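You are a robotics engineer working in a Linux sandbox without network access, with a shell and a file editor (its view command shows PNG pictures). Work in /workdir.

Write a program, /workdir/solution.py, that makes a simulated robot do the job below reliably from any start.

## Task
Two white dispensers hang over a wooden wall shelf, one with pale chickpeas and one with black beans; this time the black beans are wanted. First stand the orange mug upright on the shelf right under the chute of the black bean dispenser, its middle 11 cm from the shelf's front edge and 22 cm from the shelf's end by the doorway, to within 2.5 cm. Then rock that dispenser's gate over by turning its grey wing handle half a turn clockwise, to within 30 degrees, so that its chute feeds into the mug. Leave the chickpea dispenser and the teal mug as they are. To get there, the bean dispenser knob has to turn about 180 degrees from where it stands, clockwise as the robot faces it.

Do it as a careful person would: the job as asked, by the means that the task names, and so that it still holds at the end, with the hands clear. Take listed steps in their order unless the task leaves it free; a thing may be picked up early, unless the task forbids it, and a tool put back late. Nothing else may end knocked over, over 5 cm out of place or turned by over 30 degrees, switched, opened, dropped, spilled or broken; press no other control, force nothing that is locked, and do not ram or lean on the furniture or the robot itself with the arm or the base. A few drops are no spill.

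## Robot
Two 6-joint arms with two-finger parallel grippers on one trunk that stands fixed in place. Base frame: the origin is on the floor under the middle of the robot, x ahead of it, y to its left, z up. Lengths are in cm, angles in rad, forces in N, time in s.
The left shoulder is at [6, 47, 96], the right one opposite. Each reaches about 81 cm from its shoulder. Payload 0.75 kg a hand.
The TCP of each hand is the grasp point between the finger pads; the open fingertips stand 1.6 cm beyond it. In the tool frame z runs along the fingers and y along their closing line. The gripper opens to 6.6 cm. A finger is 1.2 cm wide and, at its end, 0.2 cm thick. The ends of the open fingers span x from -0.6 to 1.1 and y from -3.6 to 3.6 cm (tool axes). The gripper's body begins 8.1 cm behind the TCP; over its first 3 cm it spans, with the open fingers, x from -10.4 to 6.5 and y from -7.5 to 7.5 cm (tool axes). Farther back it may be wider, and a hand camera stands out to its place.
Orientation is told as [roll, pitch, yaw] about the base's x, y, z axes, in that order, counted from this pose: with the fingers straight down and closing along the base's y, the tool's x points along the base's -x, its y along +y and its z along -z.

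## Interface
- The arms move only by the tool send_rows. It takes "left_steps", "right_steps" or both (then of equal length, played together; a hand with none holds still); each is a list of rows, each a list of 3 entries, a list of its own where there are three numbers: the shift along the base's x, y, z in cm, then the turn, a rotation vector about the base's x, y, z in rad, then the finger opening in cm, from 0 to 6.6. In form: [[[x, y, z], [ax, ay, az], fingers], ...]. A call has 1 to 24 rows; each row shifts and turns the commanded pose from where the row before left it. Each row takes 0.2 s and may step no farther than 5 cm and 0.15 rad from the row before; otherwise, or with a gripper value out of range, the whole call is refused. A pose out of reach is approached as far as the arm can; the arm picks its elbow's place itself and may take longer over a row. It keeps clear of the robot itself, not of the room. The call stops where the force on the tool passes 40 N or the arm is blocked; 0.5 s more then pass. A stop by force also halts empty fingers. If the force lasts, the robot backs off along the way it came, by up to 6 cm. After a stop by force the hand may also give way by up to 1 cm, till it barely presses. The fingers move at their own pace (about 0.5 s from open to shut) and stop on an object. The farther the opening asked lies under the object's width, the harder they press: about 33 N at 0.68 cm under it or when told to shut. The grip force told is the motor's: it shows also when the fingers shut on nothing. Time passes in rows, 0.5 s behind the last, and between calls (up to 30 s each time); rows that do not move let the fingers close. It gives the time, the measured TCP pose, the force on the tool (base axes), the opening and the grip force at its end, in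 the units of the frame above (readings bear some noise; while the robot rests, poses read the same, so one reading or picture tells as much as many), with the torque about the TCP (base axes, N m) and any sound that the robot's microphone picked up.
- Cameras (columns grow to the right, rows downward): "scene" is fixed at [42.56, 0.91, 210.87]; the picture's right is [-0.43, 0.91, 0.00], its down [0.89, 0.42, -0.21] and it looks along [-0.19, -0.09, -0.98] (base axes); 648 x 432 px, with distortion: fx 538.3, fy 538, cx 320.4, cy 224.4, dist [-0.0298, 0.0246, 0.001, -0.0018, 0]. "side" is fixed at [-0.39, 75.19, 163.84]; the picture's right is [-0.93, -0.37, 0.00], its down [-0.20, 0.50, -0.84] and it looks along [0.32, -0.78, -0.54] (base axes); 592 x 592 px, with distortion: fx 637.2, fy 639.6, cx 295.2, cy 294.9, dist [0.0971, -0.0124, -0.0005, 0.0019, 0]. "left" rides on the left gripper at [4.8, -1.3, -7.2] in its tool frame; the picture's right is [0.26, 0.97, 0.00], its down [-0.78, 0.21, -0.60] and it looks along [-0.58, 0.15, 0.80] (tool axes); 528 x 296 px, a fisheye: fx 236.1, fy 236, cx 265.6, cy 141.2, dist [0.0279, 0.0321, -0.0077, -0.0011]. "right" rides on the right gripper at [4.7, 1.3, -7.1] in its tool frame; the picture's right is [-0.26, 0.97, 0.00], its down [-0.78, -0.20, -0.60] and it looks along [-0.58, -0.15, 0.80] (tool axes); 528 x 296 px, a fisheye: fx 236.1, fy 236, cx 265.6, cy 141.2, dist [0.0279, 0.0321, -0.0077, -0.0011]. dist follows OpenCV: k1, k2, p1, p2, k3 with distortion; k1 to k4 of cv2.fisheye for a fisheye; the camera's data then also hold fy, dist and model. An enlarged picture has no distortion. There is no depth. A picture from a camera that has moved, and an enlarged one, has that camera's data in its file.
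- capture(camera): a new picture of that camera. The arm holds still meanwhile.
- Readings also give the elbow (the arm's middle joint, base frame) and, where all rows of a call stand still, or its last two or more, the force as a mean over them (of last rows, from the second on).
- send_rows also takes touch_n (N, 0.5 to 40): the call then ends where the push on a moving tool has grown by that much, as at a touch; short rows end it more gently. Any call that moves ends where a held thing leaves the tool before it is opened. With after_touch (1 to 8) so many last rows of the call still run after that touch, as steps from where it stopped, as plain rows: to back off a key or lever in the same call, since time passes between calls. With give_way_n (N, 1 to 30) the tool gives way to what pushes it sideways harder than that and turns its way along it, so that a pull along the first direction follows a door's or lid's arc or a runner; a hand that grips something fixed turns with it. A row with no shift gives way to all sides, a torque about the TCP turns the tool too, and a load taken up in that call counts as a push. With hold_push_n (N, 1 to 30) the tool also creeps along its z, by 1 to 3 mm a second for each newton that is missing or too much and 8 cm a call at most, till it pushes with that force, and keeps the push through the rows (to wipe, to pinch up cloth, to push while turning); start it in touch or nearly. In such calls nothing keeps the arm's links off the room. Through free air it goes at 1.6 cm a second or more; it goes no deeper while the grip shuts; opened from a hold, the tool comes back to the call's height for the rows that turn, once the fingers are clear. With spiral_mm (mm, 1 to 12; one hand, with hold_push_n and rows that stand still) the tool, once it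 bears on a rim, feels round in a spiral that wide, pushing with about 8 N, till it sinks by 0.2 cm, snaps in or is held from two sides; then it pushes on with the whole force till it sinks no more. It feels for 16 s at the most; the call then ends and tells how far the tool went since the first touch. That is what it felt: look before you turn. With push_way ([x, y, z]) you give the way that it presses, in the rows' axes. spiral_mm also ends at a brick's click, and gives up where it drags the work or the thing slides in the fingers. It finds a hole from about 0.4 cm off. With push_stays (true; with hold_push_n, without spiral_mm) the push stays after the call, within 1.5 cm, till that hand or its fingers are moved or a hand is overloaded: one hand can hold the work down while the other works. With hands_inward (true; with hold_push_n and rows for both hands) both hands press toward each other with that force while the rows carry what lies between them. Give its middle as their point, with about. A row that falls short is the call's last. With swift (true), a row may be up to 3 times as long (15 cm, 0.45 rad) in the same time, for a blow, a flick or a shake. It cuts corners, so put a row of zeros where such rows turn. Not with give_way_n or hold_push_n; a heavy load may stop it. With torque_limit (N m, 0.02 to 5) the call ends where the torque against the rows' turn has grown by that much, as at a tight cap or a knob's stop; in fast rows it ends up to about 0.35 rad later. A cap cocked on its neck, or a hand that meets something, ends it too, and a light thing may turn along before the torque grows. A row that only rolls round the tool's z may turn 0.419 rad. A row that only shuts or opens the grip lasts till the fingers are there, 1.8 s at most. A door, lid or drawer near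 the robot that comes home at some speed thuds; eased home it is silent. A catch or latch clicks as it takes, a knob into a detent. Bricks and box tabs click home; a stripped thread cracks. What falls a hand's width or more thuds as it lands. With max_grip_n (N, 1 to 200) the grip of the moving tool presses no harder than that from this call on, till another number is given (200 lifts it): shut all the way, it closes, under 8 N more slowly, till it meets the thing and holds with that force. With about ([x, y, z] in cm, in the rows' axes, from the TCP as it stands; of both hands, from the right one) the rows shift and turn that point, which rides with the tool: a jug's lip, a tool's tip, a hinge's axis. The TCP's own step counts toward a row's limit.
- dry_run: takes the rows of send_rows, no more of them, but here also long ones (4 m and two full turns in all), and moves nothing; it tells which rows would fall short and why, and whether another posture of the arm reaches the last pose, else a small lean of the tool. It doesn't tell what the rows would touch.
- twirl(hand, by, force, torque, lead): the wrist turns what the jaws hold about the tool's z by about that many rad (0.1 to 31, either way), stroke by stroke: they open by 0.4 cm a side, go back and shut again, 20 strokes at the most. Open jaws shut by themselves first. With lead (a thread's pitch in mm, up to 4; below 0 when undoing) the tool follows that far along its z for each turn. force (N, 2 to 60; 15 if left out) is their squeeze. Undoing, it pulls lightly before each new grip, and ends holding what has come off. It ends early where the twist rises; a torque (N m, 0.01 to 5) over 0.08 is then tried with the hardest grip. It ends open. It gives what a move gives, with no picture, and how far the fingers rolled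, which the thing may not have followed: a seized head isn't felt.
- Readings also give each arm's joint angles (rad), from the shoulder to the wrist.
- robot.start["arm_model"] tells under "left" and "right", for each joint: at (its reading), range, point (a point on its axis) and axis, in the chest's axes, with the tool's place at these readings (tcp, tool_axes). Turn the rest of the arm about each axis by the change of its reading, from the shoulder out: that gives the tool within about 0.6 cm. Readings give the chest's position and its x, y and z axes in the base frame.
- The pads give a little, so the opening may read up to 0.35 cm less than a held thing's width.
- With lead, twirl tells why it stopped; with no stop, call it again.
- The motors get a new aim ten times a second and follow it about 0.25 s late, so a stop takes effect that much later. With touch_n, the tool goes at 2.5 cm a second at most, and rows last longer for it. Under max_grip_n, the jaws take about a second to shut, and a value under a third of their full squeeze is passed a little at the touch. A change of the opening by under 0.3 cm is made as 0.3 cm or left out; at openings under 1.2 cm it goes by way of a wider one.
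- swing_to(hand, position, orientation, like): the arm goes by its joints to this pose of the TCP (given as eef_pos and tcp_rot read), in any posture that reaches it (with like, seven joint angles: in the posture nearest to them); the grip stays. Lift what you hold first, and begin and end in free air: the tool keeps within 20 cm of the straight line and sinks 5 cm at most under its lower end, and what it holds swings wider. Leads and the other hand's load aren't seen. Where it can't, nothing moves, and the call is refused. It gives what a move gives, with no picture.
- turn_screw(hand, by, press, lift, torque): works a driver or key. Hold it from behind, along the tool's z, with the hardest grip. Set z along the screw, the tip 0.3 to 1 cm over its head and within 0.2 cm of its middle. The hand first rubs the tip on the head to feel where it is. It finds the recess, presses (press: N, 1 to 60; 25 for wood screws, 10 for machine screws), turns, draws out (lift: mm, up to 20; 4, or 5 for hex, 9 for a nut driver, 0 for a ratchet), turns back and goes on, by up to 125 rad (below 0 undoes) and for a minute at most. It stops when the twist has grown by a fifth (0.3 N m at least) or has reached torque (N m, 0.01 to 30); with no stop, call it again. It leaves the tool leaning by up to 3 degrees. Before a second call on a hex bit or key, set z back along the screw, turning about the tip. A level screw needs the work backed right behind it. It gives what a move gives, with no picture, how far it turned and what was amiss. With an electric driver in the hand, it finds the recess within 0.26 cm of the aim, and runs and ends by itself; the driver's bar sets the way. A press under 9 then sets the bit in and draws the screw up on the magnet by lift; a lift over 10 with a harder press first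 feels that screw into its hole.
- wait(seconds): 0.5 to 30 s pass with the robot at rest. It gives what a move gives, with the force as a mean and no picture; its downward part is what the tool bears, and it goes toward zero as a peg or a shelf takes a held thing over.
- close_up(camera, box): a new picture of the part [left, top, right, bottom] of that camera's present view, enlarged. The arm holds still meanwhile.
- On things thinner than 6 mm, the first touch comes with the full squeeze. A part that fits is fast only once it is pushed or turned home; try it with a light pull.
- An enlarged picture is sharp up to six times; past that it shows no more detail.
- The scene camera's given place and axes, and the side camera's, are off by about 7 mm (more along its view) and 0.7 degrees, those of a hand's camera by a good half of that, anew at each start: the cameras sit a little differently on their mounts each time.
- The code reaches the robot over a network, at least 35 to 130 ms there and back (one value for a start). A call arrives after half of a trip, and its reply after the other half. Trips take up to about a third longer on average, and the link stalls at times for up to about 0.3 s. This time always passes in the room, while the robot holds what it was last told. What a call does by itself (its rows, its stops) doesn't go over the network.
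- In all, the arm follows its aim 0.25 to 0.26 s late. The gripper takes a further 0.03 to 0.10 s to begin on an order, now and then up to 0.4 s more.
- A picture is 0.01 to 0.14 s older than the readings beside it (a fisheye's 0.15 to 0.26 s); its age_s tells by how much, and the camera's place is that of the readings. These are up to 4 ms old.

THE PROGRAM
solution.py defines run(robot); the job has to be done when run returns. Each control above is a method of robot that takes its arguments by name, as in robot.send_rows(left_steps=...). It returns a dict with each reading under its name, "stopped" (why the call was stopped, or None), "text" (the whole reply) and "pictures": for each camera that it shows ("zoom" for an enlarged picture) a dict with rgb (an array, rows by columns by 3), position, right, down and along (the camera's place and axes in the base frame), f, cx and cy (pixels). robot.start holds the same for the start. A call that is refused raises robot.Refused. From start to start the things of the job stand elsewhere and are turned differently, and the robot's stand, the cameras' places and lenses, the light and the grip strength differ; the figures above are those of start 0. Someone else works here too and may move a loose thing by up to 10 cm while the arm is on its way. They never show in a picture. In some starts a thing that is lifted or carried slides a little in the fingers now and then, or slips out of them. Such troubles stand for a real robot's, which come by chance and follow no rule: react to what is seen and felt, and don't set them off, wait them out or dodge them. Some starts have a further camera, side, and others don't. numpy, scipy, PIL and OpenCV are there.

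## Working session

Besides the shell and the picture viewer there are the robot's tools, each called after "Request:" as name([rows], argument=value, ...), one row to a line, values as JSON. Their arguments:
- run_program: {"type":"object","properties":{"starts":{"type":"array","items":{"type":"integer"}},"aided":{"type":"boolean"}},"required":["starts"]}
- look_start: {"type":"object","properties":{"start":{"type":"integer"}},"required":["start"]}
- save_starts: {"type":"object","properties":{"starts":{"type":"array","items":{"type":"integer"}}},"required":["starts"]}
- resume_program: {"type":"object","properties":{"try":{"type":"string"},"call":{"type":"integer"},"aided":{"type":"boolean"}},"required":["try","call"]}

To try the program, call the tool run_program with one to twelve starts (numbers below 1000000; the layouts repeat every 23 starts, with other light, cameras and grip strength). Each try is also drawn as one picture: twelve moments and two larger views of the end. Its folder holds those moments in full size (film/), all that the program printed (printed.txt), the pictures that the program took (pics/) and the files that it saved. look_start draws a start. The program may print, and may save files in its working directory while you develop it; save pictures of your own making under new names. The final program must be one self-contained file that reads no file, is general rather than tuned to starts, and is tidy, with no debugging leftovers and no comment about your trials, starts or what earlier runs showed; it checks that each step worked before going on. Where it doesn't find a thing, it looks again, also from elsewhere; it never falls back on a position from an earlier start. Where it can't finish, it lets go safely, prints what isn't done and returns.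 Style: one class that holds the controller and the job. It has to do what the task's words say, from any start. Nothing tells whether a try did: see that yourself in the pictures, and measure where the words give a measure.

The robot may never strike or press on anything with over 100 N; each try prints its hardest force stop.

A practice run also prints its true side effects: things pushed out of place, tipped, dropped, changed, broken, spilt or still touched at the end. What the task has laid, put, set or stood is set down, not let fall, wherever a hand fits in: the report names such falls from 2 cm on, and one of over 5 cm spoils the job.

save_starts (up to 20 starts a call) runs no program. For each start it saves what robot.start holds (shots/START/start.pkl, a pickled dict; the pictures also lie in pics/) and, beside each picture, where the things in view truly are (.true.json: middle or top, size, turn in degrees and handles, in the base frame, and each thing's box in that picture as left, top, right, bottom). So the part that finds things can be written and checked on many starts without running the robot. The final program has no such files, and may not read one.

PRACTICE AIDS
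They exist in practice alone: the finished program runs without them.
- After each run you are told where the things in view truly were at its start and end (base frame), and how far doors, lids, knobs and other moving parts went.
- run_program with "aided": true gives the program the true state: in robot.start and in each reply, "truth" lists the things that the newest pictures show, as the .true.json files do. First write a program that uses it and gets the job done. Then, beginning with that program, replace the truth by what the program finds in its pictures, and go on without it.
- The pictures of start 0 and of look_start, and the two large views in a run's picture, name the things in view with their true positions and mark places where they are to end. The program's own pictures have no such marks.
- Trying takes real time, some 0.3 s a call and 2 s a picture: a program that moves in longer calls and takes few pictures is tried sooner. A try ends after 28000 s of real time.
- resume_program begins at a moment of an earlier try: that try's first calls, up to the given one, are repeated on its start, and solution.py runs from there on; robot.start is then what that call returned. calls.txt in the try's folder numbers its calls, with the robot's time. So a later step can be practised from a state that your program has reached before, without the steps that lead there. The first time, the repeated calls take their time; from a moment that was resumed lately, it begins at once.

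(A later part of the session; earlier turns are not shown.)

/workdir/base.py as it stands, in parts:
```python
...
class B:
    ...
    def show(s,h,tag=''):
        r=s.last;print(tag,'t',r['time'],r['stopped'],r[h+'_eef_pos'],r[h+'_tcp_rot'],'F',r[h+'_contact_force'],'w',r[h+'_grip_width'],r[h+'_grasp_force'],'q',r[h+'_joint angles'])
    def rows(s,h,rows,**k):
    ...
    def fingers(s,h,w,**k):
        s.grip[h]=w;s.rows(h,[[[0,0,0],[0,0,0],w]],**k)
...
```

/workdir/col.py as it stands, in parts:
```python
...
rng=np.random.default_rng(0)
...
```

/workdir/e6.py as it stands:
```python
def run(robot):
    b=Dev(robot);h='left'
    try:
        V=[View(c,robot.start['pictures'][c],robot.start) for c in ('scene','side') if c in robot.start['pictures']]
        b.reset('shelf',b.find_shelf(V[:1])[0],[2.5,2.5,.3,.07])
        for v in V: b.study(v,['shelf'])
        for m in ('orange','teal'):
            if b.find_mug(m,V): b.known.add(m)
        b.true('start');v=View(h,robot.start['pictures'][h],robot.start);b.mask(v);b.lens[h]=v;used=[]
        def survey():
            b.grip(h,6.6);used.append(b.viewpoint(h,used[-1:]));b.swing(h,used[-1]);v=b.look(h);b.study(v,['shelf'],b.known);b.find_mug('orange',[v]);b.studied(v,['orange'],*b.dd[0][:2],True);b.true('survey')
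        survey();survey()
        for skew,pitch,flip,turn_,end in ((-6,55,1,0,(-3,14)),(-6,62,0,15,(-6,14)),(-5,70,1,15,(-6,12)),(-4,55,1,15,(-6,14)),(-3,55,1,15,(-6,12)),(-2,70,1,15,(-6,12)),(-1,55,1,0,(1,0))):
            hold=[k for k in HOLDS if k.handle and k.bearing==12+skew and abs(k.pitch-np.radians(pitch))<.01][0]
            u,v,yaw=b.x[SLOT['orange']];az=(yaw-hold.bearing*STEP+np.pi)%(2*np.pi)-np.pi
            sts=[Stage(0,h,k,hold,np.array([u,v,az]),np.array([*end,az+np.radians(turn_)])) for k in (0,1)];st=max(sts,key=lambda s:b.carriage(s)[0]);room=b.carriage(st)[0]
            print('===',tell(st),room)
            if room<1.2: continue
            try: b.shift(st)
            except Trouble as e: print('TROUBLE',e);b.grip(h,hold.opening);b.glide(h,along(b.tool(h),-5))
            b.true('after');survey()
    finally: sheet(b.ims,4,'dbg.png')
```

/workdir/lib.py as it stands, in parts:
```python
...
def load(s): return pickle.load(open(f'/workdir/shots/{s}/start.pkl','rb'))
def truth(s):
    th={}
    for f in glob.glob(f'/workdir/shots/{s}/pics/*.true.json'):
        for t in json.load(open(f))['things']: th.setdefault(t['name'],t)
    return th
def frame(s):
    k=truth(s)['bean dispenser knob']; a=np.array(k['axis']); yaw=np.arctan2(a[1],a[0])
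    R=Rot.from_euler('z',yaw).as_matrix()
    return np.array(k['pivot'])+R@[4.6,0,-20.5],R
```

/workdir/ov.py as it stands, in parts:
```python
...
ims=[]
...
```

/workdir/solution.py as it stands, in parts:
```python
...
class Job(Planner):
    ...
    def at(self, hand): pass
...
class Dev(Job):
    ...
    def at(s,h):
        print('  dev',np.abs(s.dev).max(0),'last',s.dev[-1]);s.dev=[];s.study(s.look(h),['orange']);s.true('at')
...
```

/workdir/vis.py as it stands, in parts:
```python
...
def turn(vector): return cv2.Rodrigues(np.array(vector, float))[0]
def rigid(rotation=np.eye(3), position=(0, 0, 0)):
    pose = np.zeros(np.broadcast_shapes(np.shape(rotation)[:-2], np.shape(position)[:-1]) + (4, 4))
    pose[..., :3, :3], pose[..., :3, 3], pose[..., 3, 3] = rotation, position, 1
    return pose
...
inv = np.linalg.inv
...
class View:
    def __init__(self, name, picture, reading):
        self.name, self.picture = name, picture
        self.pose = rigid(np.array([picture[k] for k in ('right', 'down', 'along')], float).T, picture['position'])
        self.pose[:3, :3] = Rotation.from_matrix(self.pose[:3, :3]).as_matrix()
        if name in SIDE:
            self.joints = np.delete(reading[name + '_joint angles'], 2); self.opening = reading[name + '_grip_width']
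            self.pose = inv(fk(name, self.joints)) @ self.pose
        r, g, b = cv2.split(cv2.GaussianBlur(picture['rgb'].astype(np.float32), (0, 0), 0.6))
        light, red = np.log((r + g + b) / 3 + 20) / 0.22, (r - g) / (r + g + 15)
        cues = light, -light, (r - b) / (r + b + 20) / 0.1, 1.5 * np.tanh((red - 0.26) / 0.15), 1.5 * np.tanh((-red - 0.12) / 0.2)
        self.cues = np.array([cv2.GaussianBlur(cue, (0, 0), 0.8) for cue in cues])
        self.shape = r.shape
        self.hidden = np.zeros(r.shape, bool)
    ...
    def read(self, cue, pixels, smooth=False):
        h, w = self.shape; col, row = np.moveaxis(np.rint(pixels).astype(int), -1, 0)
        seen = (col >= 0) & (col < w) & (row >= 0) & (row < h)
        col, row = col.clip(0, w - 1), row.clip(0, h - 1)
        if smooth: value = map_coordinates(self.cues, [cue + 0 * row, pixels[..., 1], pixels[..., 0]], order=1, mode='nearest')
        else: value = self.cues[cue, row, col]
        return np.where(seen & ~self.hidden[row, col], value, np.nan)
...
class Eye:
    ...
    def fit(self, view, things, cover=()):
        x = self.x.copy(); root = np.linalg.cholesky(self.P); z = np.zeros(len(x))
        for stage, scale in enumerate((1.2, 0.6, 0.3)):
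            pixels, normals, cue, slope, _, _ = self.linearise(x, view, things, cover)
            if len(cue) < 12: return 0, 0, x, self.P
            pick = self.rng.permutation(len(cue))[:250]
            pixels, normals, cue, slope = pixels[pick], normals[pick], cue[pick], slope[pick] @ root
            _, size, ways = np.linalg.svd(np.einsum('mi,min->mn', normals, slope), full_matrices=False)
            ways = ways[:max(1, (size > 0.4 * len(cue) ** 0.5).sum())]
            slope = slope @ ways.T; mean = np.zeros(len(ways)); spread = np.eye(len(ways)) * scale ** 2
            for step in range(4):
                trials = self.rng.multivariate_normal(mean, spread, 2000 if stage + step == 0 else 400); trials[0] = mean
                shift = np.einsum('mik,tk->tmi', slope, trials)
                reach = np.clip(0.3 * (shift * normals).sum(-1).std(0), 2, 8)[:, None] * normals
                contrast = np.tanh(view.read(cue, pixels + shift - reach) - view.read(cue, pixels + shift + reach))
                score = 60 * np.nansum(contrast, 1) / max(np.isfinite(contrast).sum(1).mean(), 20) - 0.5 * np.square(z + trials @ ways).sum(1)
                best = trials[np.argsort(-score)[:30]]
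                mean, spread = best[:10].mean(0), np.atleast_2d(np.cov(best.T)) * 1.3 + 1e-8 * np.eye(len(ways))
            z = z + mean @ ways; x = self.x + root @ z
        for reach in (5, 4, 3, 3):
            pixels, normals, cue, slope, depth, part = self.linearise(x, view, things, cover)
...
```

View /workdir/v/a.png

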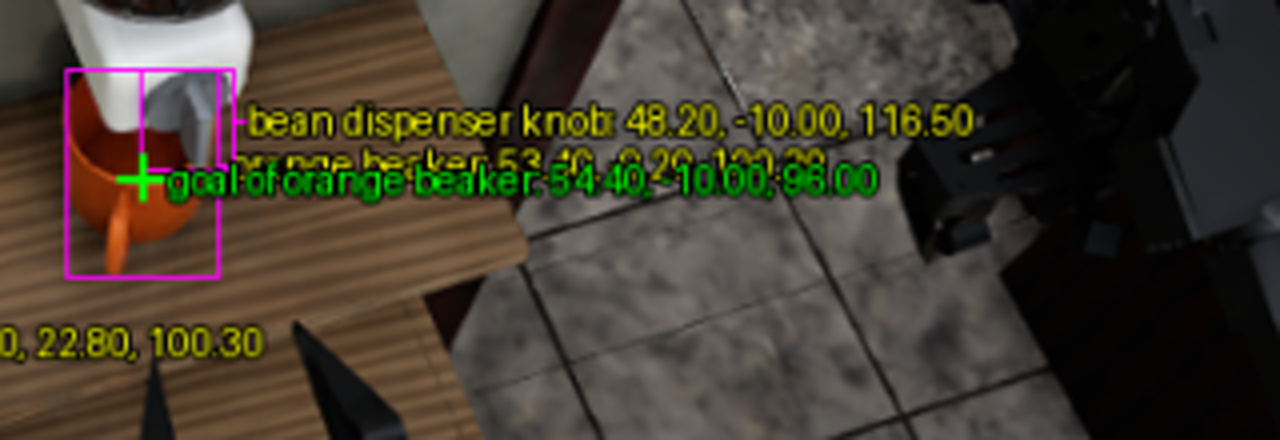

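```bash
cd /workdir && mkdir -p old && mv e1.py e2.py e3.py e4.py e5.py e6.py ba.py ba2.py base.py col.py plan0.py t[1-7].py vis.py vis2.py mot*.py dev.py vlog.py vpics.py wire.py ov.py summ.py sheet.py sway.pkl old/ && cat > main.py <<'E'
"""Stands the orange mug under the black bean dispenser, then turns that dispenser's wing handle.

The arms' readings are centimetres and degrees off, so each picture is fitted with a model of the
shelf, the mugs and the fingers. One estimate holds their places together with the errors of the
cameras and the arms. The mug is brought to the chute in as many grips as the tight room demands.

Lengths are in cm. Poses are 4 x 4 matrices, most of them in the shelf's frame: its origin is on the
shelf under the bean chute, x points into the wall, y to the left and z up.
"""
import itertools
from collections import Counter, namedtuple
from contextlib import suppress
from functools import lru_cache
from types import SimpleNamespace

import cv2
import numpy as np
from numpy.linalg import inv, norm
from scipy.ndimage import map_coordinates
from scipy.spatial.transform import Rotation

X, Y, Z = np.eye(3)
DOWN = np.diag([-1.0, 1.0, -1.0])                # the tool's axes with the fingers straight down

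# The arms
SIDE = {'right': 1, 'left': -1}
UPPER_ARM, FOREARM, HAND, CRANK = 30.594, 30.0, 20.0, 0.1964
FLANGE = np.array([Z, Y, -X])
LOW = np.array([-3.05, -1.81, 0.33, -3.05, -1.83, -3.05])
HIGH = np.array([3.05, 1.22, 3.1, 3.05, 2.19, 3.05])
OPEN = 6.6

# The job
MUGS = ('orange', 'teal')
SHELF_HEIGHT = 96.0
SPACING = 30.0                                   # from the bean dispenser to the chickpea dispenser
GOAL = 0.2 * X
BULGE = 1.9                                      # how far its handle draws a mug's middle off its axis
WING = np.array([-7.6, 0, 20.5])                 # where the wing handle is gripped, on its axis
LIFT = 1.5                                       # the mug is carried this high
ROOM = 3.0                                       # clearance that counts as safe for the hand
FRONT = -6.0                                     # a mug this far forward still stands well on the shelf
STEP = np.radians(15)                            # the planner's unit of angle
TURN_ENOUGH = np.radians(165)
ROUNDS = 20

# What is estimated, with its spread before any picture. The shelf: position and yaw. A mug: x, y and
# its handle's direction. A camera: shift and turn on its mount. An arm: the joints' offsets and the
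# tool's shift. Sway: the part of the tool's error that changes with the posture.
FIXED_CAMERA = [0.5, 0.5, 0.8, 0.01, 0.01, 0.01]
HAND_CAMERA = [0.3, 0.3, 0.45, 0.006, 0.006, 0.006]
ARM = [0.02, 0.015, 0.018, 0.035, 0.05, 0.04, 0.15, 0.15, 0.6]
SWAY = [0.25, 0.3, 0.15, 0.011, 0.011, 0.008]
PRIOR = dict(shelf=[2.5, 2.5, 0.3, 0.07], orange=[1.2, 1.2, 0.2], teal=[1.2, 1.2, 0.2],
             scene=FIXED_CAMERA, side=FIXED_CAMERA, left=HAND_CAMERA, right=HAND_CAMERA,
             left_arm=ARM, right_arm=ARM, left_sway=SWAY, right_sway=SWAY)
SLOT = {name: slice(end - len(PRIOR[name]), end)
        for name, end in zip(PRIOR, itertools.accumulate(map(len, PRIOR.values())))}

WHITE, DARK, WOOD, ORANGE, TEAL = range(5)
COLOUR = {'orange': ORANGE, 'teal': TEAL}
Part = namedtuple('Part', 'colour cloud fitted')     # a convex piece; if not fitted, it only hides others
Edges = namedtuple('Edges', 'pixels normals colour slope depth first')

# Ways to hold the mug. The gripped point lies `bearing` steps round the mug from the hand's azimuth, and
# the fingers stop `short` of it. A stage is one grip and carry; start and end are (x, y, hand's azimuth).
Hold = namedtuple('Hold', 'by_handle bearing radius height pitch roll short opening risk')
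Stage = namedtuple('Stage', 'cost hand branch hold start end')
HOLDS = [Hold(False, bearing, 4.3, height, np.radians(pitch), roll, 0, 3.4, 0.1)
         for bearing in (6, -6)
         for pitch, height, roll in ((45, 8.2, np.pi), (30, 8.0, np.pi), (15, 7.8, np.pi), (20, 7.8, 0))]
HOLDS += [Hold(True, 12 + skew, 7.5, 4.7, np.radians(pitch), roll, 0.07 * abs(skew),
               max(2.6, 4.2 - 0.4 * abs(skew)), 0.012 * skew ** 2 + 0.1 * (roll == 0))
          for skew in range(-6, 7)
          for pitch, roll in ((55, np.pi), (70, np.pi), (62, 0), (80, 0))]


# ---------------------------------------------------------------- Poses

def unit(vectors):
    return vectors / np.maximum(norm(vectors, axis=-1, keepdims=True), 1e-9)


def wrapped(angle):
    return (angle + np.pi) % (2 * np.pi) - np.pi


def heading(angle):
    return np.stack([np.cos(angle), np.sin(angle), np.zeros_like(angle)], -1)


def grid(*axes):
    return np.array(np.meshgrid(*axes, indexing='ij'), float).reshape(len(axes), -1).T


def spin(axis, angle):
    cross, angle = np.cross(np.eye(3), axis), np.asarray(angle)[..., None, None]
    return np.eye(3) + np.sin(angle) * cross + (1 - np.cos(angle)) * cross @ cross


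def rigid(rotation=np.eye(3), position=(0, 0, 0)):
    pose = np.zeros(np.broadcast_shapes(np.shape(rotation)[:-2], np.shape(position)[:-1]) + (4, 4))
    pose[..., :3, :3], pose[..., :3, 3], pose[..., 3, 3] = rotation, position, 1
    return pose


def nudge(six):
    """The pose of a shift and a rotation vector."""
    return rigid(cv2.Rodrigues(six[3:])[0], six[:3])


def difference(start, end):
    """The shift and the rotation vector that lead from one pose to another."""
    return (end - start)[:3, 3], Rotation.from_matrix(end[:3, :3] @ start[:3, :3].T).as_rotvec()


def apply(pose, points):
    offset = pose[:3, 3] if pose.ndim == 2 else pose[..., None, :3, 3]
    return points @ np.swapaxes(pose[..., :3, :3], -1, -2) + offset


def aim(position, azimuth, pitch, roll):
    """A tool pose. Pitch 0 points the fingers down; at roll 0 the camera is on top, at pi underneath."""
    return rigid(spin(Z, azimuth) @ spin(Y, -pitch) @ DOWN @ spin(Z, roll), position)


def drawn_back(pose, distance):
    return pose @ rigid(position=-np.multiply.outer(distance, Z))


def holding(hold, spot, azimuth):
    """The tool's pose for this hold on a mug whose foot is at the spot."""
    point = spot + hold.radius * heading(azimuth + hold.bearing * STEP) + hold.height * Z
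    return drawn_back(aim(point, azimuth, hold.pitch, hold.roll), hold.short)


def about_wing(angle):
    """The motion that turns the wing handle clockwise by the angle."""
    return rigid(position=WING) @ rigid(spin(X, angle)) @ rigid(position=-WING)


# ---------------------------------------------------------------- Kinematics, in the base frame

def shoulder(hand):
    return np.array([6, -47 * SIDE[hand], 96])


def joints_of(reading, hand):
    """The six joint angles that move."""
    return np.delete(reading[hand + '_joint angles'], 2)


def forward(hand, joints):
    """The elbow, the wrist and the tool's pose."""
    side = SIDE[hand]
    q = np.moveaxis(joints * [side, 1, 1, side, 1, side], -1, 0)
    waist = spin(Z, q[0])
    forearm = waist @ spin(Y, q[1] + q[2] - np.pi / 2)
    elbow = shoulder(hand) + UPPER_ARM * (waist @ spin(Y, q[1] + CRANK))[..., 2]
    wrist = elbow + FOREARM * forearm[..., 0]
    axes = forearm @ spin(X, q[3]) @ spin(Y, q[4]) @ spin(X, q[5]) @ FLANGE
    return elbow, wrist, rigid(axes, wrist + HAND * axes[..., 2])


def tool_pose(hand, joints):
    return forward(hand, joints)[2]


def inverse(hand, pose):
    """The joint angles for a tool pose, once for each of the wrist's two branches."""
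    side = SIDE[hand]
    reach = pose[..., :3, 3] - HAND * pose[..., :3, 2] - shoulder(hand)
    span = norm(reach, axis=-1)
    waist, rise = np.arctan2(reach[..., 1], reach[..., 0]), np.arcsin(reach[..., 2] / span)

    def corner(near, far):
        return np.arccos(np.clip((near ** 2 + span ** 2 - far ** 2) / (2 * near * span), -1, 1))

    upper, fore = rise + corner(UPPER_ARM, FOREARM), rise - corner(FOREARM, UPPER_ARM)
    m = spin(Y, fore) @ spin(Z, -waist) @ pose[..., :3, :3] @ FLANGE.T
    return np.array([np.stack([side * waist, np.pi / 2 - upper - CRANK, upper - fore + CRANK,
                               side * np.arctan2(k * m[..., 1, 0], -k * m[..., 2, 0]),
                               k * np.arccos(np.clip(m[..., 0, 0], -1, 1)),
                               side * np.arctan2(k * m[..., 0, 1], k * m[..., 0, 2])], -1) for k in (1, -1)])


def usable(joints, slack=0.1):
    """Whether a posture keeps away from the joints' limits and from a straight wrist."""
    return ((joints > LOW + slack) & (joints < HIGH - slack)).all(-1) & (np.abs(joints[..., 4]) > 0.15)


# ---------------------------------------------------------------- Shapes

def rounded(core, radius):
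    ball = unit(grid(*[range(-2, 3)] * 3)) if radius else np.zeros((1, 3))
    return (np.array(core, float)[:, None] + radius * np.unique(ball.round(6), axis=0)).reshape(-1, 3)


def block(x, y, z, edge=0):
    return rounded(grid(*[(low + edge, high - edge) for low, high in (x, y, z)]), edge)


def drum(*rings):
    """A body of revolution through rings of (radius, height)."""
    return np.vstack([radius * heading(np.radians(np.arange(0, 360, 10))) + z * Z for radius, z in rings])


@lru_cache
def shelf_parts():
    """The board and the cabinet below it, then each dispenser's plate, body, chute, disc, wing and filling."""
    parts = [Part(WOOD, block((-11.1, 8.85), (-22, 50), (-2, 0)), True),
             Part(WOOD, block((-24, 9), (-21, 45), (-90, -19)), False)]
    for y, filling in ((0, DARK), (SPACING, WOOD)):
        parts += [Part(colour, cloud + y * Y, fitted) for colour, cloud, fitted in (
            (WHITE, block((7.85, 9), (-5.95, 5.95), (17.95, 45.8), 0.5), True),
            (WHITE, block((-4.5, 8.1), (-4.04, 4.04), (16.95, 24.1), 1.3), True),
            (WHITE, drum((2.0, 14.5), (2.1, 17)), True),
            (DARK, drum((2.4, -4.5), (2.4, -5.15))[:, ::-1] + 20.5 * Z, True),
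            (DARK, block((-7.9, -5), (-0.55, 0.55), (17.75, 23.25), 0.35), False),
            (filling, drum((2.5, 24.3), (5.6, 28), (5.6, 30)), False))]
    return parts


@lru_cache
def mug_parts(mug):
    """The body, then the pieces of the handle, which points along x."""
    bend = np.radians([0, 30, 60, 90])
    arc = 1.7 * np.c_[np.sin(bend), 0 * bend, 1 - np.cos(bend)]
    line = [(4.3, 0, 2.13), *(arc + [5.8, 0, 2.13]), *(arc[::-1] * [1, 1, -1] + [5.8, 0, 7.05]), (4.3, 0, 7.05)]
    clouds = [drum((4.05, 0), (4.35, 0.4), (4.52, 8.5))] + [rounded(ends, 0.66) for ends in zip(line, line[1:])]
    return [Part(COLOUR[mug], cloud, True) for cloud in clouds]


def finger_parts(opening):
    """The tips and the roots of both fingers, in the tool's frame."""
    knuckle = grid([-1.43, 1.62], [0.39, 1.82], [-2])
    tip = np.vstack([grid([-0.09, 0.81], [0.02, 0.28], [1.68]), knuckle])
    root = np.vstack([knuckle, block((-2.2, 2.6), (0.6, 4.2), (-7, -4.3))])
    return [Part(DARK, (cloud + opening / 2 * Y) * [1, side, 1], fitted)
            for cloud, fitted in ((tip, True), (root, False)) for side in (1, -1)]


def hand_balls(opening):
    """Centres and radii of balls that stand for the fingers, the gripper, its camera and the wrist."""
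    y, across = opening / 2, np.linspace(-7.8, 7.8, 7)
    points = np.vstack([grid([-0.35, 0.85], [-y - 0.2, y + 0.2], [1.6]), grid([-1.5, 1.8], [-y - 1.7, y + 1.7], [-2]),
                        grid([-2.9, 0, 2.9], [-y - 3.2, 0, y + 3.2], [-5.6]),
                        grid([-1.8, 1.8], across, [-8]), grid([-2.8, 2.8], across, [-10.4]),
                        *(grid([x], [-2.1, 2.1], [z])
                          for x, z in ((-6.3, -11.5), (-10.3, -9.9), (-11.4, -12.5), (-7.2, -14.5)))])
    balls = np.array([(5.3, 1.4, -8.7, 1.3), (5.3, -1.4, -8.7, 1.3),
                      (0, 0, -13, 3.6), (0, 0, -16.5, 4), (0, 0, -20, 4)])
    return np.vstack([points, balls[:, :3]]), np.r_[np.zeros(len(points)), balls[:, 3]]


def to_box(points, *sides):
    beyond = np.abs(points - np.mean(sides, 1)) - np.ptp(sides, 1) / 2
    return norm(np.maximum(beyond, 0), axis=-1) + np.minimum(beyond.max(-1), 0)


def to_drum(points, centre, radius, heights):
    off_axis = np.hypot(points[..., 0] - centre[0], points[..., 1] - centre[1])
    return to_box(np.stack([off_axis, points[..., 2]], -1), (-radius, radius), heights)


def to_furniture(points):
    """Distance to the shelf, the cabinet, the wall, the door frame and the dispensers."""
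    nearer = points - np.where(points[..., 1:2] > SPACING / 2, SPACING * Y, 0)
    return np.min([to_box(points, (-11.1, 9), (-22, 50), (-2, 0)), to_box(points, (-28, 9), (-21, 45), (-90, -19)),
                   to_box(points, (8.8, 25), (-40, 200), (-90, 200)), to_box(points, (6, 25), (-41, -31), (-90, 200)),
                   to_box(nearer, (-3.5, 8), (-3, 3), (18, 23.1)) - 1, to_box(nearer, (7.8, 9), (-6, 6), (18, 46)),
                   to_box(nearer, (-7.9, -4.5), (-0.6, 0.6), (17.7, 23.3)),
                   to_box(nearer, (-5.2, -4.5), (-2, 2), (18.5, 22.5)),
                   to_drum(nearer, (0, 0), 2.1, (14.5, 18)), to_drum(nearer, (0.4, 0), 6.3, (26, 45))], 0)


def tightness(room):
    """The planner's cost of passing with this much room to spare."""
    return np.where(room > 0.5, 0.6 * np.maximum(ROOM - room, 0) ** 2, np.inf)


def landmarks():
    """Colours, and pairs of points about the shelf of which the first shows more of that colour."""
    pairs = []
    for y, side in itertools.product((0, SPACING), (-1, 1)):
        pairs += [(WHITE, (8, y + 4 * side, z), (9, y + 9 * side, z)) for z in (32, 38, 44)]
        pairs += [(WHITE, (8, y + 3 * side, 44), (9, y + 3 * side, 52))]
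    for x, y in ((0, 0), (2.5, 0), (-2.5, 0), (0, 2.5), (0, -2.5)):
        beans, chickpeas = (x, y, 27.5), (x, SPACING + y, 27.5)
        pairs += [(DARK, beans, other) for other in (chickpeas, (9, 4 * y + 5 * x, 50), (-7, y - 12, 0))]
        pairs += [(WOOD, chickpeas, (9, 15 + y, 27.5))]
    pairs += [(WOOD, (x, y, 0), (9, y, 9)) for x in (-8, 3) for y in (-18, -10, 8, 15, 22, 40, 46)]
    pairs += [(WOOD, (x, y, 0), (x, beyond, 0)) for x in (-8, -2, 4) for y, beyond in ((-19, -26), (47, 54))]
    colours, inner, outer = zip(*pairs)
    return np.array(colours), np.array([inner, outer], float)


# ---------------------------------------------------------------- Pictures

def make_view(name, picture, reading):
    """A picture with one map for each colour. A hand camera's pose is kept in the tool's frame."""
    axes = Rotation.from_matrix(np.array([picture[key] for key in ('right', 'down', 'along')], float).T)
    red, green, blue = cv2.split(cv2.GaussianBlur(picture['rgb'].astype(np.float32), (0, 0), 0.6))
    light, redness = np.log((red + green + blue) / 3 + 20) / 0.22, (red - green) / (red + green + 15)
    maps = (light, -light, (red - blue) / (red + blue + 20) / 0.1,
            1.5 * np.tanh((redness - 0.26) / 0.15), 1.5 * np.tanh((-redness - 0.12) / 0.2))
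    view = SimpleNamespace(name=name, picture=picture, pose=rigid(axes.as_matrix(), picture['position']),
                           maps=np.array([cv2.GaussianBlur(one, (0, 0), 0.8) for one in maps]),
                           hidden=np.zeros(red.shape, bool))
    if name in SIDE:
        view.joints, view.opening = joints_of(reading, name), reading[name + '_grip_width']
        view.pose = inv(tool_pose(name, view.joints)) @ view.pose
    return view


def project(view, points):
    """The pixels of points in the camera's frame."""
    picture, (x, y, z) = view.picture, np.moveaxis(points, -1, 0)
    k = picture.get('dist')
    if picture.get('model') == 'fisheye':
        angle = np.arctan2(np.hypot(x, y), z)
        s = np.minimum(angle, 1.5) ** 2
        scale = angle * (1 + s * (k[0] + s * (k[1] + s * (k[2] + s * k[3])))) / np.maximum(np.hypot(x, y), 1e-9)
        x, y = x * scale, y * scale
    else:
        x, y = x / np.maximum(z, 1), y / np.maximum(z, 1)
        if k is not None:
            s = np.minimum(x * x + y * y, 1)
            scale = 1 + s * (k[0] + s * (k[1] + s * k[4]))
            x, y = (x * scale + 2 * k[2] * x * y + k[3] * (s + 2 * x * x),
                    y * scale + 2 * k[3] * x * y + k[2] * (s + 2 * y * y))
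    return np.stack([picture['f'] * x + picture['cx'], picture.get('fy', picture['f']) * y + picture['cy']], -1)


def sample(view, colour, pixels, smooth=False):
    """How much of the colour the pixels show; NaN where they can't be seen."""
    height, width = view.hidden.shape
    column, row = np.moveaxis(np.rint(pixels).astype(int), -1, 0)
    inside = (column >= 0) & (column < width) & (row >= 0) & (row < height)
    column, row = column.clip(0, width - 1), row.clip(0, height - 1)
    if smooth:
        value = map_coordinates(view.maps, [colour + 0 * row, pixels[..., 1], pixels[..., 0]], order=1, mode='nearest')
    else:
        value = view.maps[colour, row, column]
    return np.where(inside & ~view.hidden[row, column], value, np.nan)


def tinted(view, mug, points):
    """Up to 1 where points in the camera's frame show the mug's colour, down to -1 where not, 0 where unseen."""
    return np.nan_to_num(np.tanh(2 * sample(view, COLOUR[mug], project(view, points))))


def resample(points, ruler, spacing):
    """Points along a line, evenly spaced as measured on a second line."""
    length = np.r_[0, np.cumsum(norm(np.diff(ruler, axis=0), axis=1))]
    marks = np.linspace(0, length[-1], int(length[-1] / spacing) + 8)
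    return np.stack([np.interp(marks, length, column) for column in points.T], -1)


def contour(view, cloud, pose):
    """The outline of a convex cloud: points on it, their pixels and the outward normals there."""
    eye = inv(pose)[:3, 3]
    ahead = unit(np.clip(eye, cloud.min(0), cloud.max(0)) - eye)
    if not ahead.any():
        return None
    across, rays = unit(np.cross(ahead, [0.48, 0.6, 0.64])), cloud - eye
    flat = rays @ np.array([across, np.cross(ahead, across)]).T / (rays @ ahead)[:, None]
    loop = cloud[cv2.convexHull(flat.astype(np.float32), returnPoints=False)[:, 0]]
    loop = np.vstack([loop, loop[:1]])
    dense = resample(loop, loop, 0.1)
    points = resample(dense, unit(dense - eye) * view.picture['f'], 3)[:-1]
    pixels = project(view, apply(pose, points))
    tangents = unit(np.roll(pixels, -1, 0) - np.roll(pixels, 1, 0))
    return points, pixels, tangents[:, ::-1] * [1, -1]


def silhouette(view, parts, pose):
    """Which pixels the parts cover, with a small margin."""
    mask = np.zeros(view.hidden.shape, np.uint8)
    for line in filter(None, (contour(view, part.cloud, pose) for part in parts)):
        cv2.fillPoly(mask, [np.rint(line[1].clip(-4000, 4000)).astype(np.int32)], 1)
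    return cv2.dilate(mask, np.ones((5, 5), np.uint8)) > 0


class BeanJob:
    """The estimate of the scene, the planner, the arm controller and the job itself.

    A step that goes wrong raises RuntimeError; the job then looks afresh and plans anew.
    """

    def __init__(self, robot):
        self.robot, self.reading = robot, robot.start
        self.rng = np.random.default_rng(0)
        self.covariance = np.diag(np.concatenate(list(PRIOR.values())) ** 2)
        self.state = np.zeros(len(self.covariance))
        self.placed, self.oriented = set(), set()    # mugs whose place, and whose handle, is known
        self.sightings = Counter()                   # surveys that have calibrated each arm
        self.failures = Counter()                    # of each hold
        self.hand, self.opening = None, OPEN         # the hand at work
        self.turned = 0.0                            # of the wing handle
        self.home = {hand: joints_of(robot.start, hand) for hand in SIDE}
        self.fixed = [name for name in ('scene', 'side') if name in robot.start['pictures']]
        self.lens = {hand: self.masked(make_view(hand, robot.start['pictures'][hand], robot.start)) for hand in SIDE}

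    # ------------------------------------------------------------ The estimate

    def reset(self, name, value, spread=None):
        slot = SLOT[name]
        self.state[slot] = value
        self.covariance[slot, :] = self.covariance[:, slot] = 0
        self.loosen(name, spread or PRIOR[name])

    def loosen(self, name, spread):
        self.covariance[SLOT[name], SLOT[name]] += np.diag(np.square(spread))

    @staticmethod
    def shelf_pose(state):
        *position, yaw = state[SLOT['shelf']]
        return rigid(spin(Z, yaw), position)

    @staticmethod
    def arm_errors(state, hand):
        """The joints' offsets and the tool's displacement."""
        arm = state[SLOT[hand + '_arm']]
        return arm[:6], rigid(position=arm[6:]) @ nudge(state[SLOT[hand + '_sway']])

    def mug(self, mug='orange'):
        """Where the mug's foot is and which way its handle points."""
        x, y, yaw = self.state[SLOT[mug]]
        return np.array([x, y, 0]), yaw

    def tool(self, joints=None):
        """Where the working hand truly is, now or at these readings."""
        offsets, shift = self.arm_errors(self.state, self.hand)
        joints = self.joints() if joints is None else joints
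        return inv(self.shelf_pose(self.state)) @ tool_pose(self.hand, joints + offsets) @ shift

    def postures(self, hand, pose):
        """The readings at which a hand truly has this pose."""
        offsets, shift = self.arm_errors(self.state, hand)
        return inverse(hand, self.shelf_pose(self.state) @ pose @ inv(shift)) - offsets

    def placings(self, state, view):
        """The pose of each thing in the camera's frame."""
        poses = {'base': np.eye(4), 'shelf': self.shelf_pose(state)}
        for mug in MUGS:
            x, y, yaw = state[SLOT[mug]]
            poses[mug] = poses['shelf'] @ rigid(spin(Z, yaw), (x, y, 0))
        camera = view.pose @ nudge(state[SLOT[view.name]])
        if view.name in SIDE:
            offsets, shift = self.arm_errors(state, view.name)
            poses['fingers'] = tool_pose(view.name, view.joints + offsets) @ shift
            camera = poses['fingers'] @ camera
        to_camera = inv(camera)
        return {thing: to_camera @ pose for thing, pose in poses.items()}

    # ------------------------------------------------------------ Fitting the model to a picture

    def parts(self, thing, view):
        if thing in MUGS:
            return mug_parts(thing) if thing in self.oriented else mug_parts(thing)[:1]
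        return shelf_parts() if thing == 'shelf' else finger_parts(view.opening)

    def outline(self, state, view, things):
        """For each part of the things, the points of its contour that should show as an edge, with their normals."""
        poses, drawn = self.placings(state, view), []
        for thing in things if 'fingers' in things else sorted({*things, *self.placed, 'shelf'}):
            for part in self.parts(thing, view):
                line = contour(view, part.cloud, poses[thing])
                if line:
                    backdrop = np.ptp(part.cloud[:, 1]) > SPACING
                    drawn.append(((backdrop, norm(apply(poses[thing], part.cloud.mean(0)))), thing, part, *line))
        drawn.sort(key=lambda item: item[0], reverse=True)
        pad = 80
        layers = np.zeros(np.add(view.hidden.shape, 2 * pad), np.uint8)
        colours, corner = np.array([-1] + [item[2].colour for item in drawn]), np.array(layers.shape[::-1])
        for layer, (*_, pixels, _) in enumerate(drawn, 1):
            cv2.fillPoly(layers, [np.rint((pixels.clip(-4000, 4000) + pad) * 8).astype(np.int32)], layer, shift=3)
        for layer, (_, thing, part, points, pixels, normals) in enumerate(drawn, 1):
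            if part.fitted and thing in things:
                column, row = np.rint(pixels + pad + np.multiply.outer([-1.5, 2, 4], normals)).astype(int).T
                inner, *outer = layers[row.clip(0, corner[1] - 1), column.clip(0, corner[0] - 1)].T
                keep = ((pixels + pad > 5) & (pixels + pad < corner - 5)).all(1)
                keep &= (inner >= layer) & (colours[inner] == part.colour)
                for behind in outer:
                    is_disc = thing == 'shelf' and part.colour == DARK
                    keep &= (behind < layer) & (colours[behind] == WHITE if is_disc else colours[behind] != part.colour)
                yield thing, part.colour, points[keep], normals[keep]

    def edges(self, state, view, things):
        """The things' edges in the picture, and how their pixels move with the state."""
        names, colours, clouds, normals = zip(*self.outline(state, view, things))

        def seen_at(some_state):
            poses = self.placings(some_state, view)
            return np.vstack([apply(poses[name], cloud) for name, cloud in zip(names, clouds)])

        points, counts = seen_at(state), [len(cloud) for cloud in clouds]
        pixels = project(view, points)
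        slope = np.zeros((*pixels.shape, len(state)))
        for name in SLOT:
            if name in ('shelf', *things) or name.startswith(view.name):
                for i in range(len(state))[SLOT[name]]:
                    slope[..., i] = (project(view, seen_at(state + 1e-4 * np.eye(len(state))[i])) - pixels) / 1e-4
        return Edges(pixels, np.vstack(normals), np.repeat(colours, counts), slope, norm(points, axis=1),
                     np.repeat(names, counts) == things[0])

    def search_edges(self, view, edges, root, offset, scale, first):
        """Sample states round an offset (in spreads; root turns it into a state) for the best contrast at the edges."""
        pick = self.rng.permutation(len(edges.pixels))[:250]
        pixels, normals, colour, slope = (field[pick] for field in edges[:4])
        _, sizes, ways = np.linalg.svd(np.einsum('mi,min->mn', normals, slope @ root), full_matrices=False)
        ways = ways[:max(1, (sizes > 0.4 * len(pick) ** 0.5).sum())]
        slope, mean, spread = slope @ root @ ways.T, np.zeros(len(ways)), np.eye(len(ways)) * scale ** 2
        for count in (2000 if first else 400, 400, 400, 400):
            trials = np.vstack([mean, self.rng.multivariate_normal(mean, spread, count)])
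            shift = np.einsum('mik,tk->tmi', slope, trials)
            reach = np.clip(0.3 * (shift * normals).sum(-1).std(0), 2, 8)[:, None] * normals
            contrast = np.tanh(sample(view, colour, pixels + shift - reach) - sample(view, colour, pixels + shift + reach))
            score = 60 * np.nansum(contrast, 1) / max(np.isfinite(contrast).sum(1).mean(), 20)
            best = trials[np.argsort(0.5 * np.square(offset + trials @ ways).sum(1) - score)[:30]]
            mean, spread = best[:10].mean(0), 1.3 * np.atleast_2d(np.cov(best.T)) + 1e-8 * np.eye(len(ways))
        return offset + mean @ ways

    @staticmethod
    def measure_edges(view, edges, reach):
        """For each edge point: how far off the picture's edge is, its weight, whether it is seen and whether it fits."""
        offsets = np.arange(-reach - 1.5, reach + 1.6, 0.5)
        pixels = edges.pixels[:, None] + offsets[:, None] * edges.normals[:, None]
        profile = sample(view, edges.colour[:, None], pixels, smooth=True)
        seen = np.isfinite(profile).all(1)
        drop, offsets = np.nan_to_num(profile[:, :-6] - profile[:, 6:]), offsets[3:-3]
        peak = (drop * np.exp(-0.5 * (offsets / reach) ** 2)).argmax(1)
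        height = drop[np.arange(len(peak)), peak]
        crest = np.maximum(drop - 0.6 * height[:, None], 0) * (np.abs(offsets - offsets[peak, None]) <= 2) + 1e-9
        miss, noise = crest @ offsets / crest.sum(1), np.hypot(0.7, 0.06 * view.picture['f'] / edges.depth)
        weight = seen * np.clip(height - 0.15, 0, 0.5) / 3 / (noise ** 2 + (2 * miss / reach) ** 2)
        return miss, weight, seen, seen & (height > 0.3) & (np.abs(miss) < 2 * noise)

    def study(self, view, *things):
        """Fit the things to a view. The estimate is updated only if the first of them fits well."""
        root, offset = np.linalg.cholesky(self.covariance), np.zeros(len(self.state))
        for scale in (1.2, 0.6, 0.3):
            edges = self.edges(self.state + root @ offset, view, things)
            if len(edges.pixels) < 12:
                return False
            offset = self.search_edges(view, edges, root, offset, scale, first=scale > 1)
        for reach in (5, 4, 3, 3):
            edges = self.edges(self.state + root @ offset, view, things)
            miss, weight, seen, fits = self.measure_edges(view, edges, reach)
            rows = np.einsum('mi,min->mn', edges.normals, edges.slope) @ root
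            gain = inv(np.eye(len(offset)) + rows.T * weight @ rows)
            offset = gain @ (rows.T * weight @ (miss + rows @ offset))
        if fits[edges.first].sum() < max(20, 0.55 * seen[edges.first].sum()):
            return False
        self.state, self.covariance = self.state + root @ offset, root @ gain @ root.T
        return True

    # ------------------------------------------------------------ Finding things

    def masked(self, view):
        """A hand camera's view without the fingers and the dark rim of the lens."""
        row, column = np.indices(view.hidden.shape)
        rim = np.hypot(column - view.picture['cx'], row - view.picture['cy']) > 0.495 * view.hidden.shape[1]
        view.hidden = rim | silhouette(view, finger_parts(view.opening), self.placings(self.state, view)['fingers'])
        return view

    def look(self, camera):
        """A fresh view. A hand camera is first let come to rest and is checked against its fingers."""
        if camera in SIDE:
            self.order(self.robot.wait, seconds=0.5)
        self.order(self.robot.capture, camera=camera)
        view = make_view(camera, self.reading['pictures'][camera], self.reading)
        if camera in SIDE:
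            self.loosen(camera + '_sway', 0.4 * np.array(SWAY))
            self.study(view, 'fingers')
            self.lens[camera] = self.masked(view)
        return view

    def close_ups(self):
        """Enlarged views of the shelf from the fixed cameras that have it in sight."""
        views = []
        for camera in self.fixed:
            whole = make_view(camera, self.robot.start['pictures'][camera], self.reading)
            corners = apply(self.placings(self.state, whole)['shelf'], block((-13, 9), (-18, 52), (0, 26)))
            pixels = project(whole, corners).clip(0, whole.hidden.shape[::-1]).astype(int)
            if np.ptp(pixels, axis=0).min() > 60:
                self.order(self.robot.close_up, camera=camera, box=[*pixels.min(0).tolist(), *pixels.max(0).tolist()])
                views.append(make_view(camera, self.reading['pictures']['zoom'], self.reading))
        return views

    def place_shelf(self, views):
        """Search the room for the shelf with its dispensers."""
        colours, pairs = landmarks()
        spots = grid(np.arange(25, 85, 2), np.arange(-90, 60, 2), [SHELF_HEIGHT])
        yaws = np.radians(np.arange(-90, 91, 5))
        score = np.zeros((len(yaws), len(spots)))
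        for view, (i, yaw) in itertools.product(views, enumerate(yaws)):
            points = apply(self.placings(self.state, view)['base'], (pairs @ spin(Z, yaw).T)[:, None] + spots[:, None])
            inner, outer = sample(view, colours, project(view, points))
            score[i] += np.nansum(np.tanh(inner - outer), 1)
        i, j = np.unravel_index(score.argmax(), score.shape)
        self.reset('shelf', [*spots[j], yaws[i]])
        return any([self.study(view, 'shelf') for view in views])

    def place_mug(self, mug, views):
        """Search the shelf for a patch of the mug's colour and size; keep the old estimate if there is none."""
        spots = grid(np.arange(-10, 5.1, 0.7), np.arange(-20, 48, 0.7), [4.25])
        score, around = np.zeros(len(spots)), np.radians(np.arange(0, 360, 20))[:, None, None]
        for view in views:
            pose = self.placings(self.state, view)['shelf']
            ray = unit(spots - inv(pose)[:3, 3])
            across = unit(np.cross(ray, Z))
            up = np.cross(across, ray)
            up *= 4.25 * np.abs(up[:, 2:]) + 4.4 * np.abs(ray[:, 2:])
            ring = 4.4 * across * np.cos(around) + up * np.sin(around)
            for size, weight in ((0.3, 0.5), (0.6, 1), (0.85, 1), (1.3, -1)):
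                score += weight * np.maximum(tinted(view, mug, apply(pose, spots + size * ring)), 0).mean(0)
        if score.max() < 0.4:
            return False
        before = self.state.copy(), self.covariance.copy(), set(self.oriented)
        self.reset(mug, [*spots[score.argmax(), :2], 0])
        self.oriented.discard(mug)
        if not any([self.study(view, mug) for view in views]):
            self.state, self.covariance, self.oriented = before
            return False
        self.placed.add(mug)
        return True

    def orient_mug(self, mug, views):
        """Look for the handle all round the mug. A known direction stands unless the views speak against it."""
        spot, yaw = self.mug(mug)
        yaws = yaw + np.radians(np.arange(0, 360, 6))
        line = np.array([part.cloud.mean(0) for part in mug_parts(mug)[1:]])
        points = apply(rigid(spin(Z, yaws), spot), resample(line, line, 1))
        score = np.zeros(len(yaws))
        for view in views:
            poses = self.placings(self.state, view)
            hidden = silhouette(view, mug_parts(mug)[:1], poses[mug]) | silhouette(view, shelf_parts()[2:], poses['shelf'])
            tint = tinted(SimpleNamespace(**{**vars(view), 'hidden': view.hidden | hidden}), mug, apply(poses['shelf'], points))
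            score += np.maximum(tint, 0.3 * tint).mean(1)
        score = (2 * score + np.roll(score, 1) + np.roll(score, -1)) / 4
        if mug in self.oriented and score[0] > max(score.max(), 0) - 0.2:
            return
        self.oriented.discard(mug)
        if score.max() > 0.2:
            self.oriented.add(mug)
            self.reset(mug, [*spot[:2], yaws[score.argmax()]], [0.8, 0.8, 0.15])
            for view in views:
                self.study(view, mug)

    def observe(self, mug, views):
        """Bring a mug's estimate up to date; tell whether the mug was seen and its handle is known."""
        self.loosen(mug, [0.3, 0.3, 0.04])
        if not (mug in self.placed and self.study(views[-1], mug, 'shelf')) and not self.place_mug(mug, views):
            return False
        self.orient_mug(mug, views)
        return mug in self.oriented

    def forget_mug(self):
        self.placed.discard('orange')
        self.oriented.discard('orange')

    def in_sight(self, hand, poses, points):
        """The share of the points that a hand's camera would see from each of these poses."""
        view = self.lens[hand]
        return np.isfinite(sample(view, WHITE, project(view, apply(inv(poses @ view.pose), points)))).mean(-1)

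    def mug_points(self):
        """Points that a good view of the orange mug takes in; all over the shelf while its place isn't known."""
        if 'orange' not in self.placed:
            return grid([-9, 4], np.arange(-15, 41, 5), [4])
        spot, yaw = self.mug()
        points = np.vstack([drum((5, 0), (5, 9))[::4], grid([8.4], [-1.2, 1.2], [2, 4.5, 7])])
        return apply(rigid(spin(Z, yaw), spot), points)

    # ------------------------------------------------------------ Clearances

    def distance(self, points, mugs=('teal',)):
        """Distance to the furniture and to these mugs, allowing for what isn't known of them."""
        gaps = [to_furniture(points)]
        for mug in mugs:
            spot, yaw = self.mug(mug)
            if mug in self.oriented:
                gaps += [to_drum(points, spot, 4.5, (0, 8.5)), to_drum(points, spot + 6.4 * heading(yaw), 1.8, (1.5, 7.7))]
            elif mug in self.placed:
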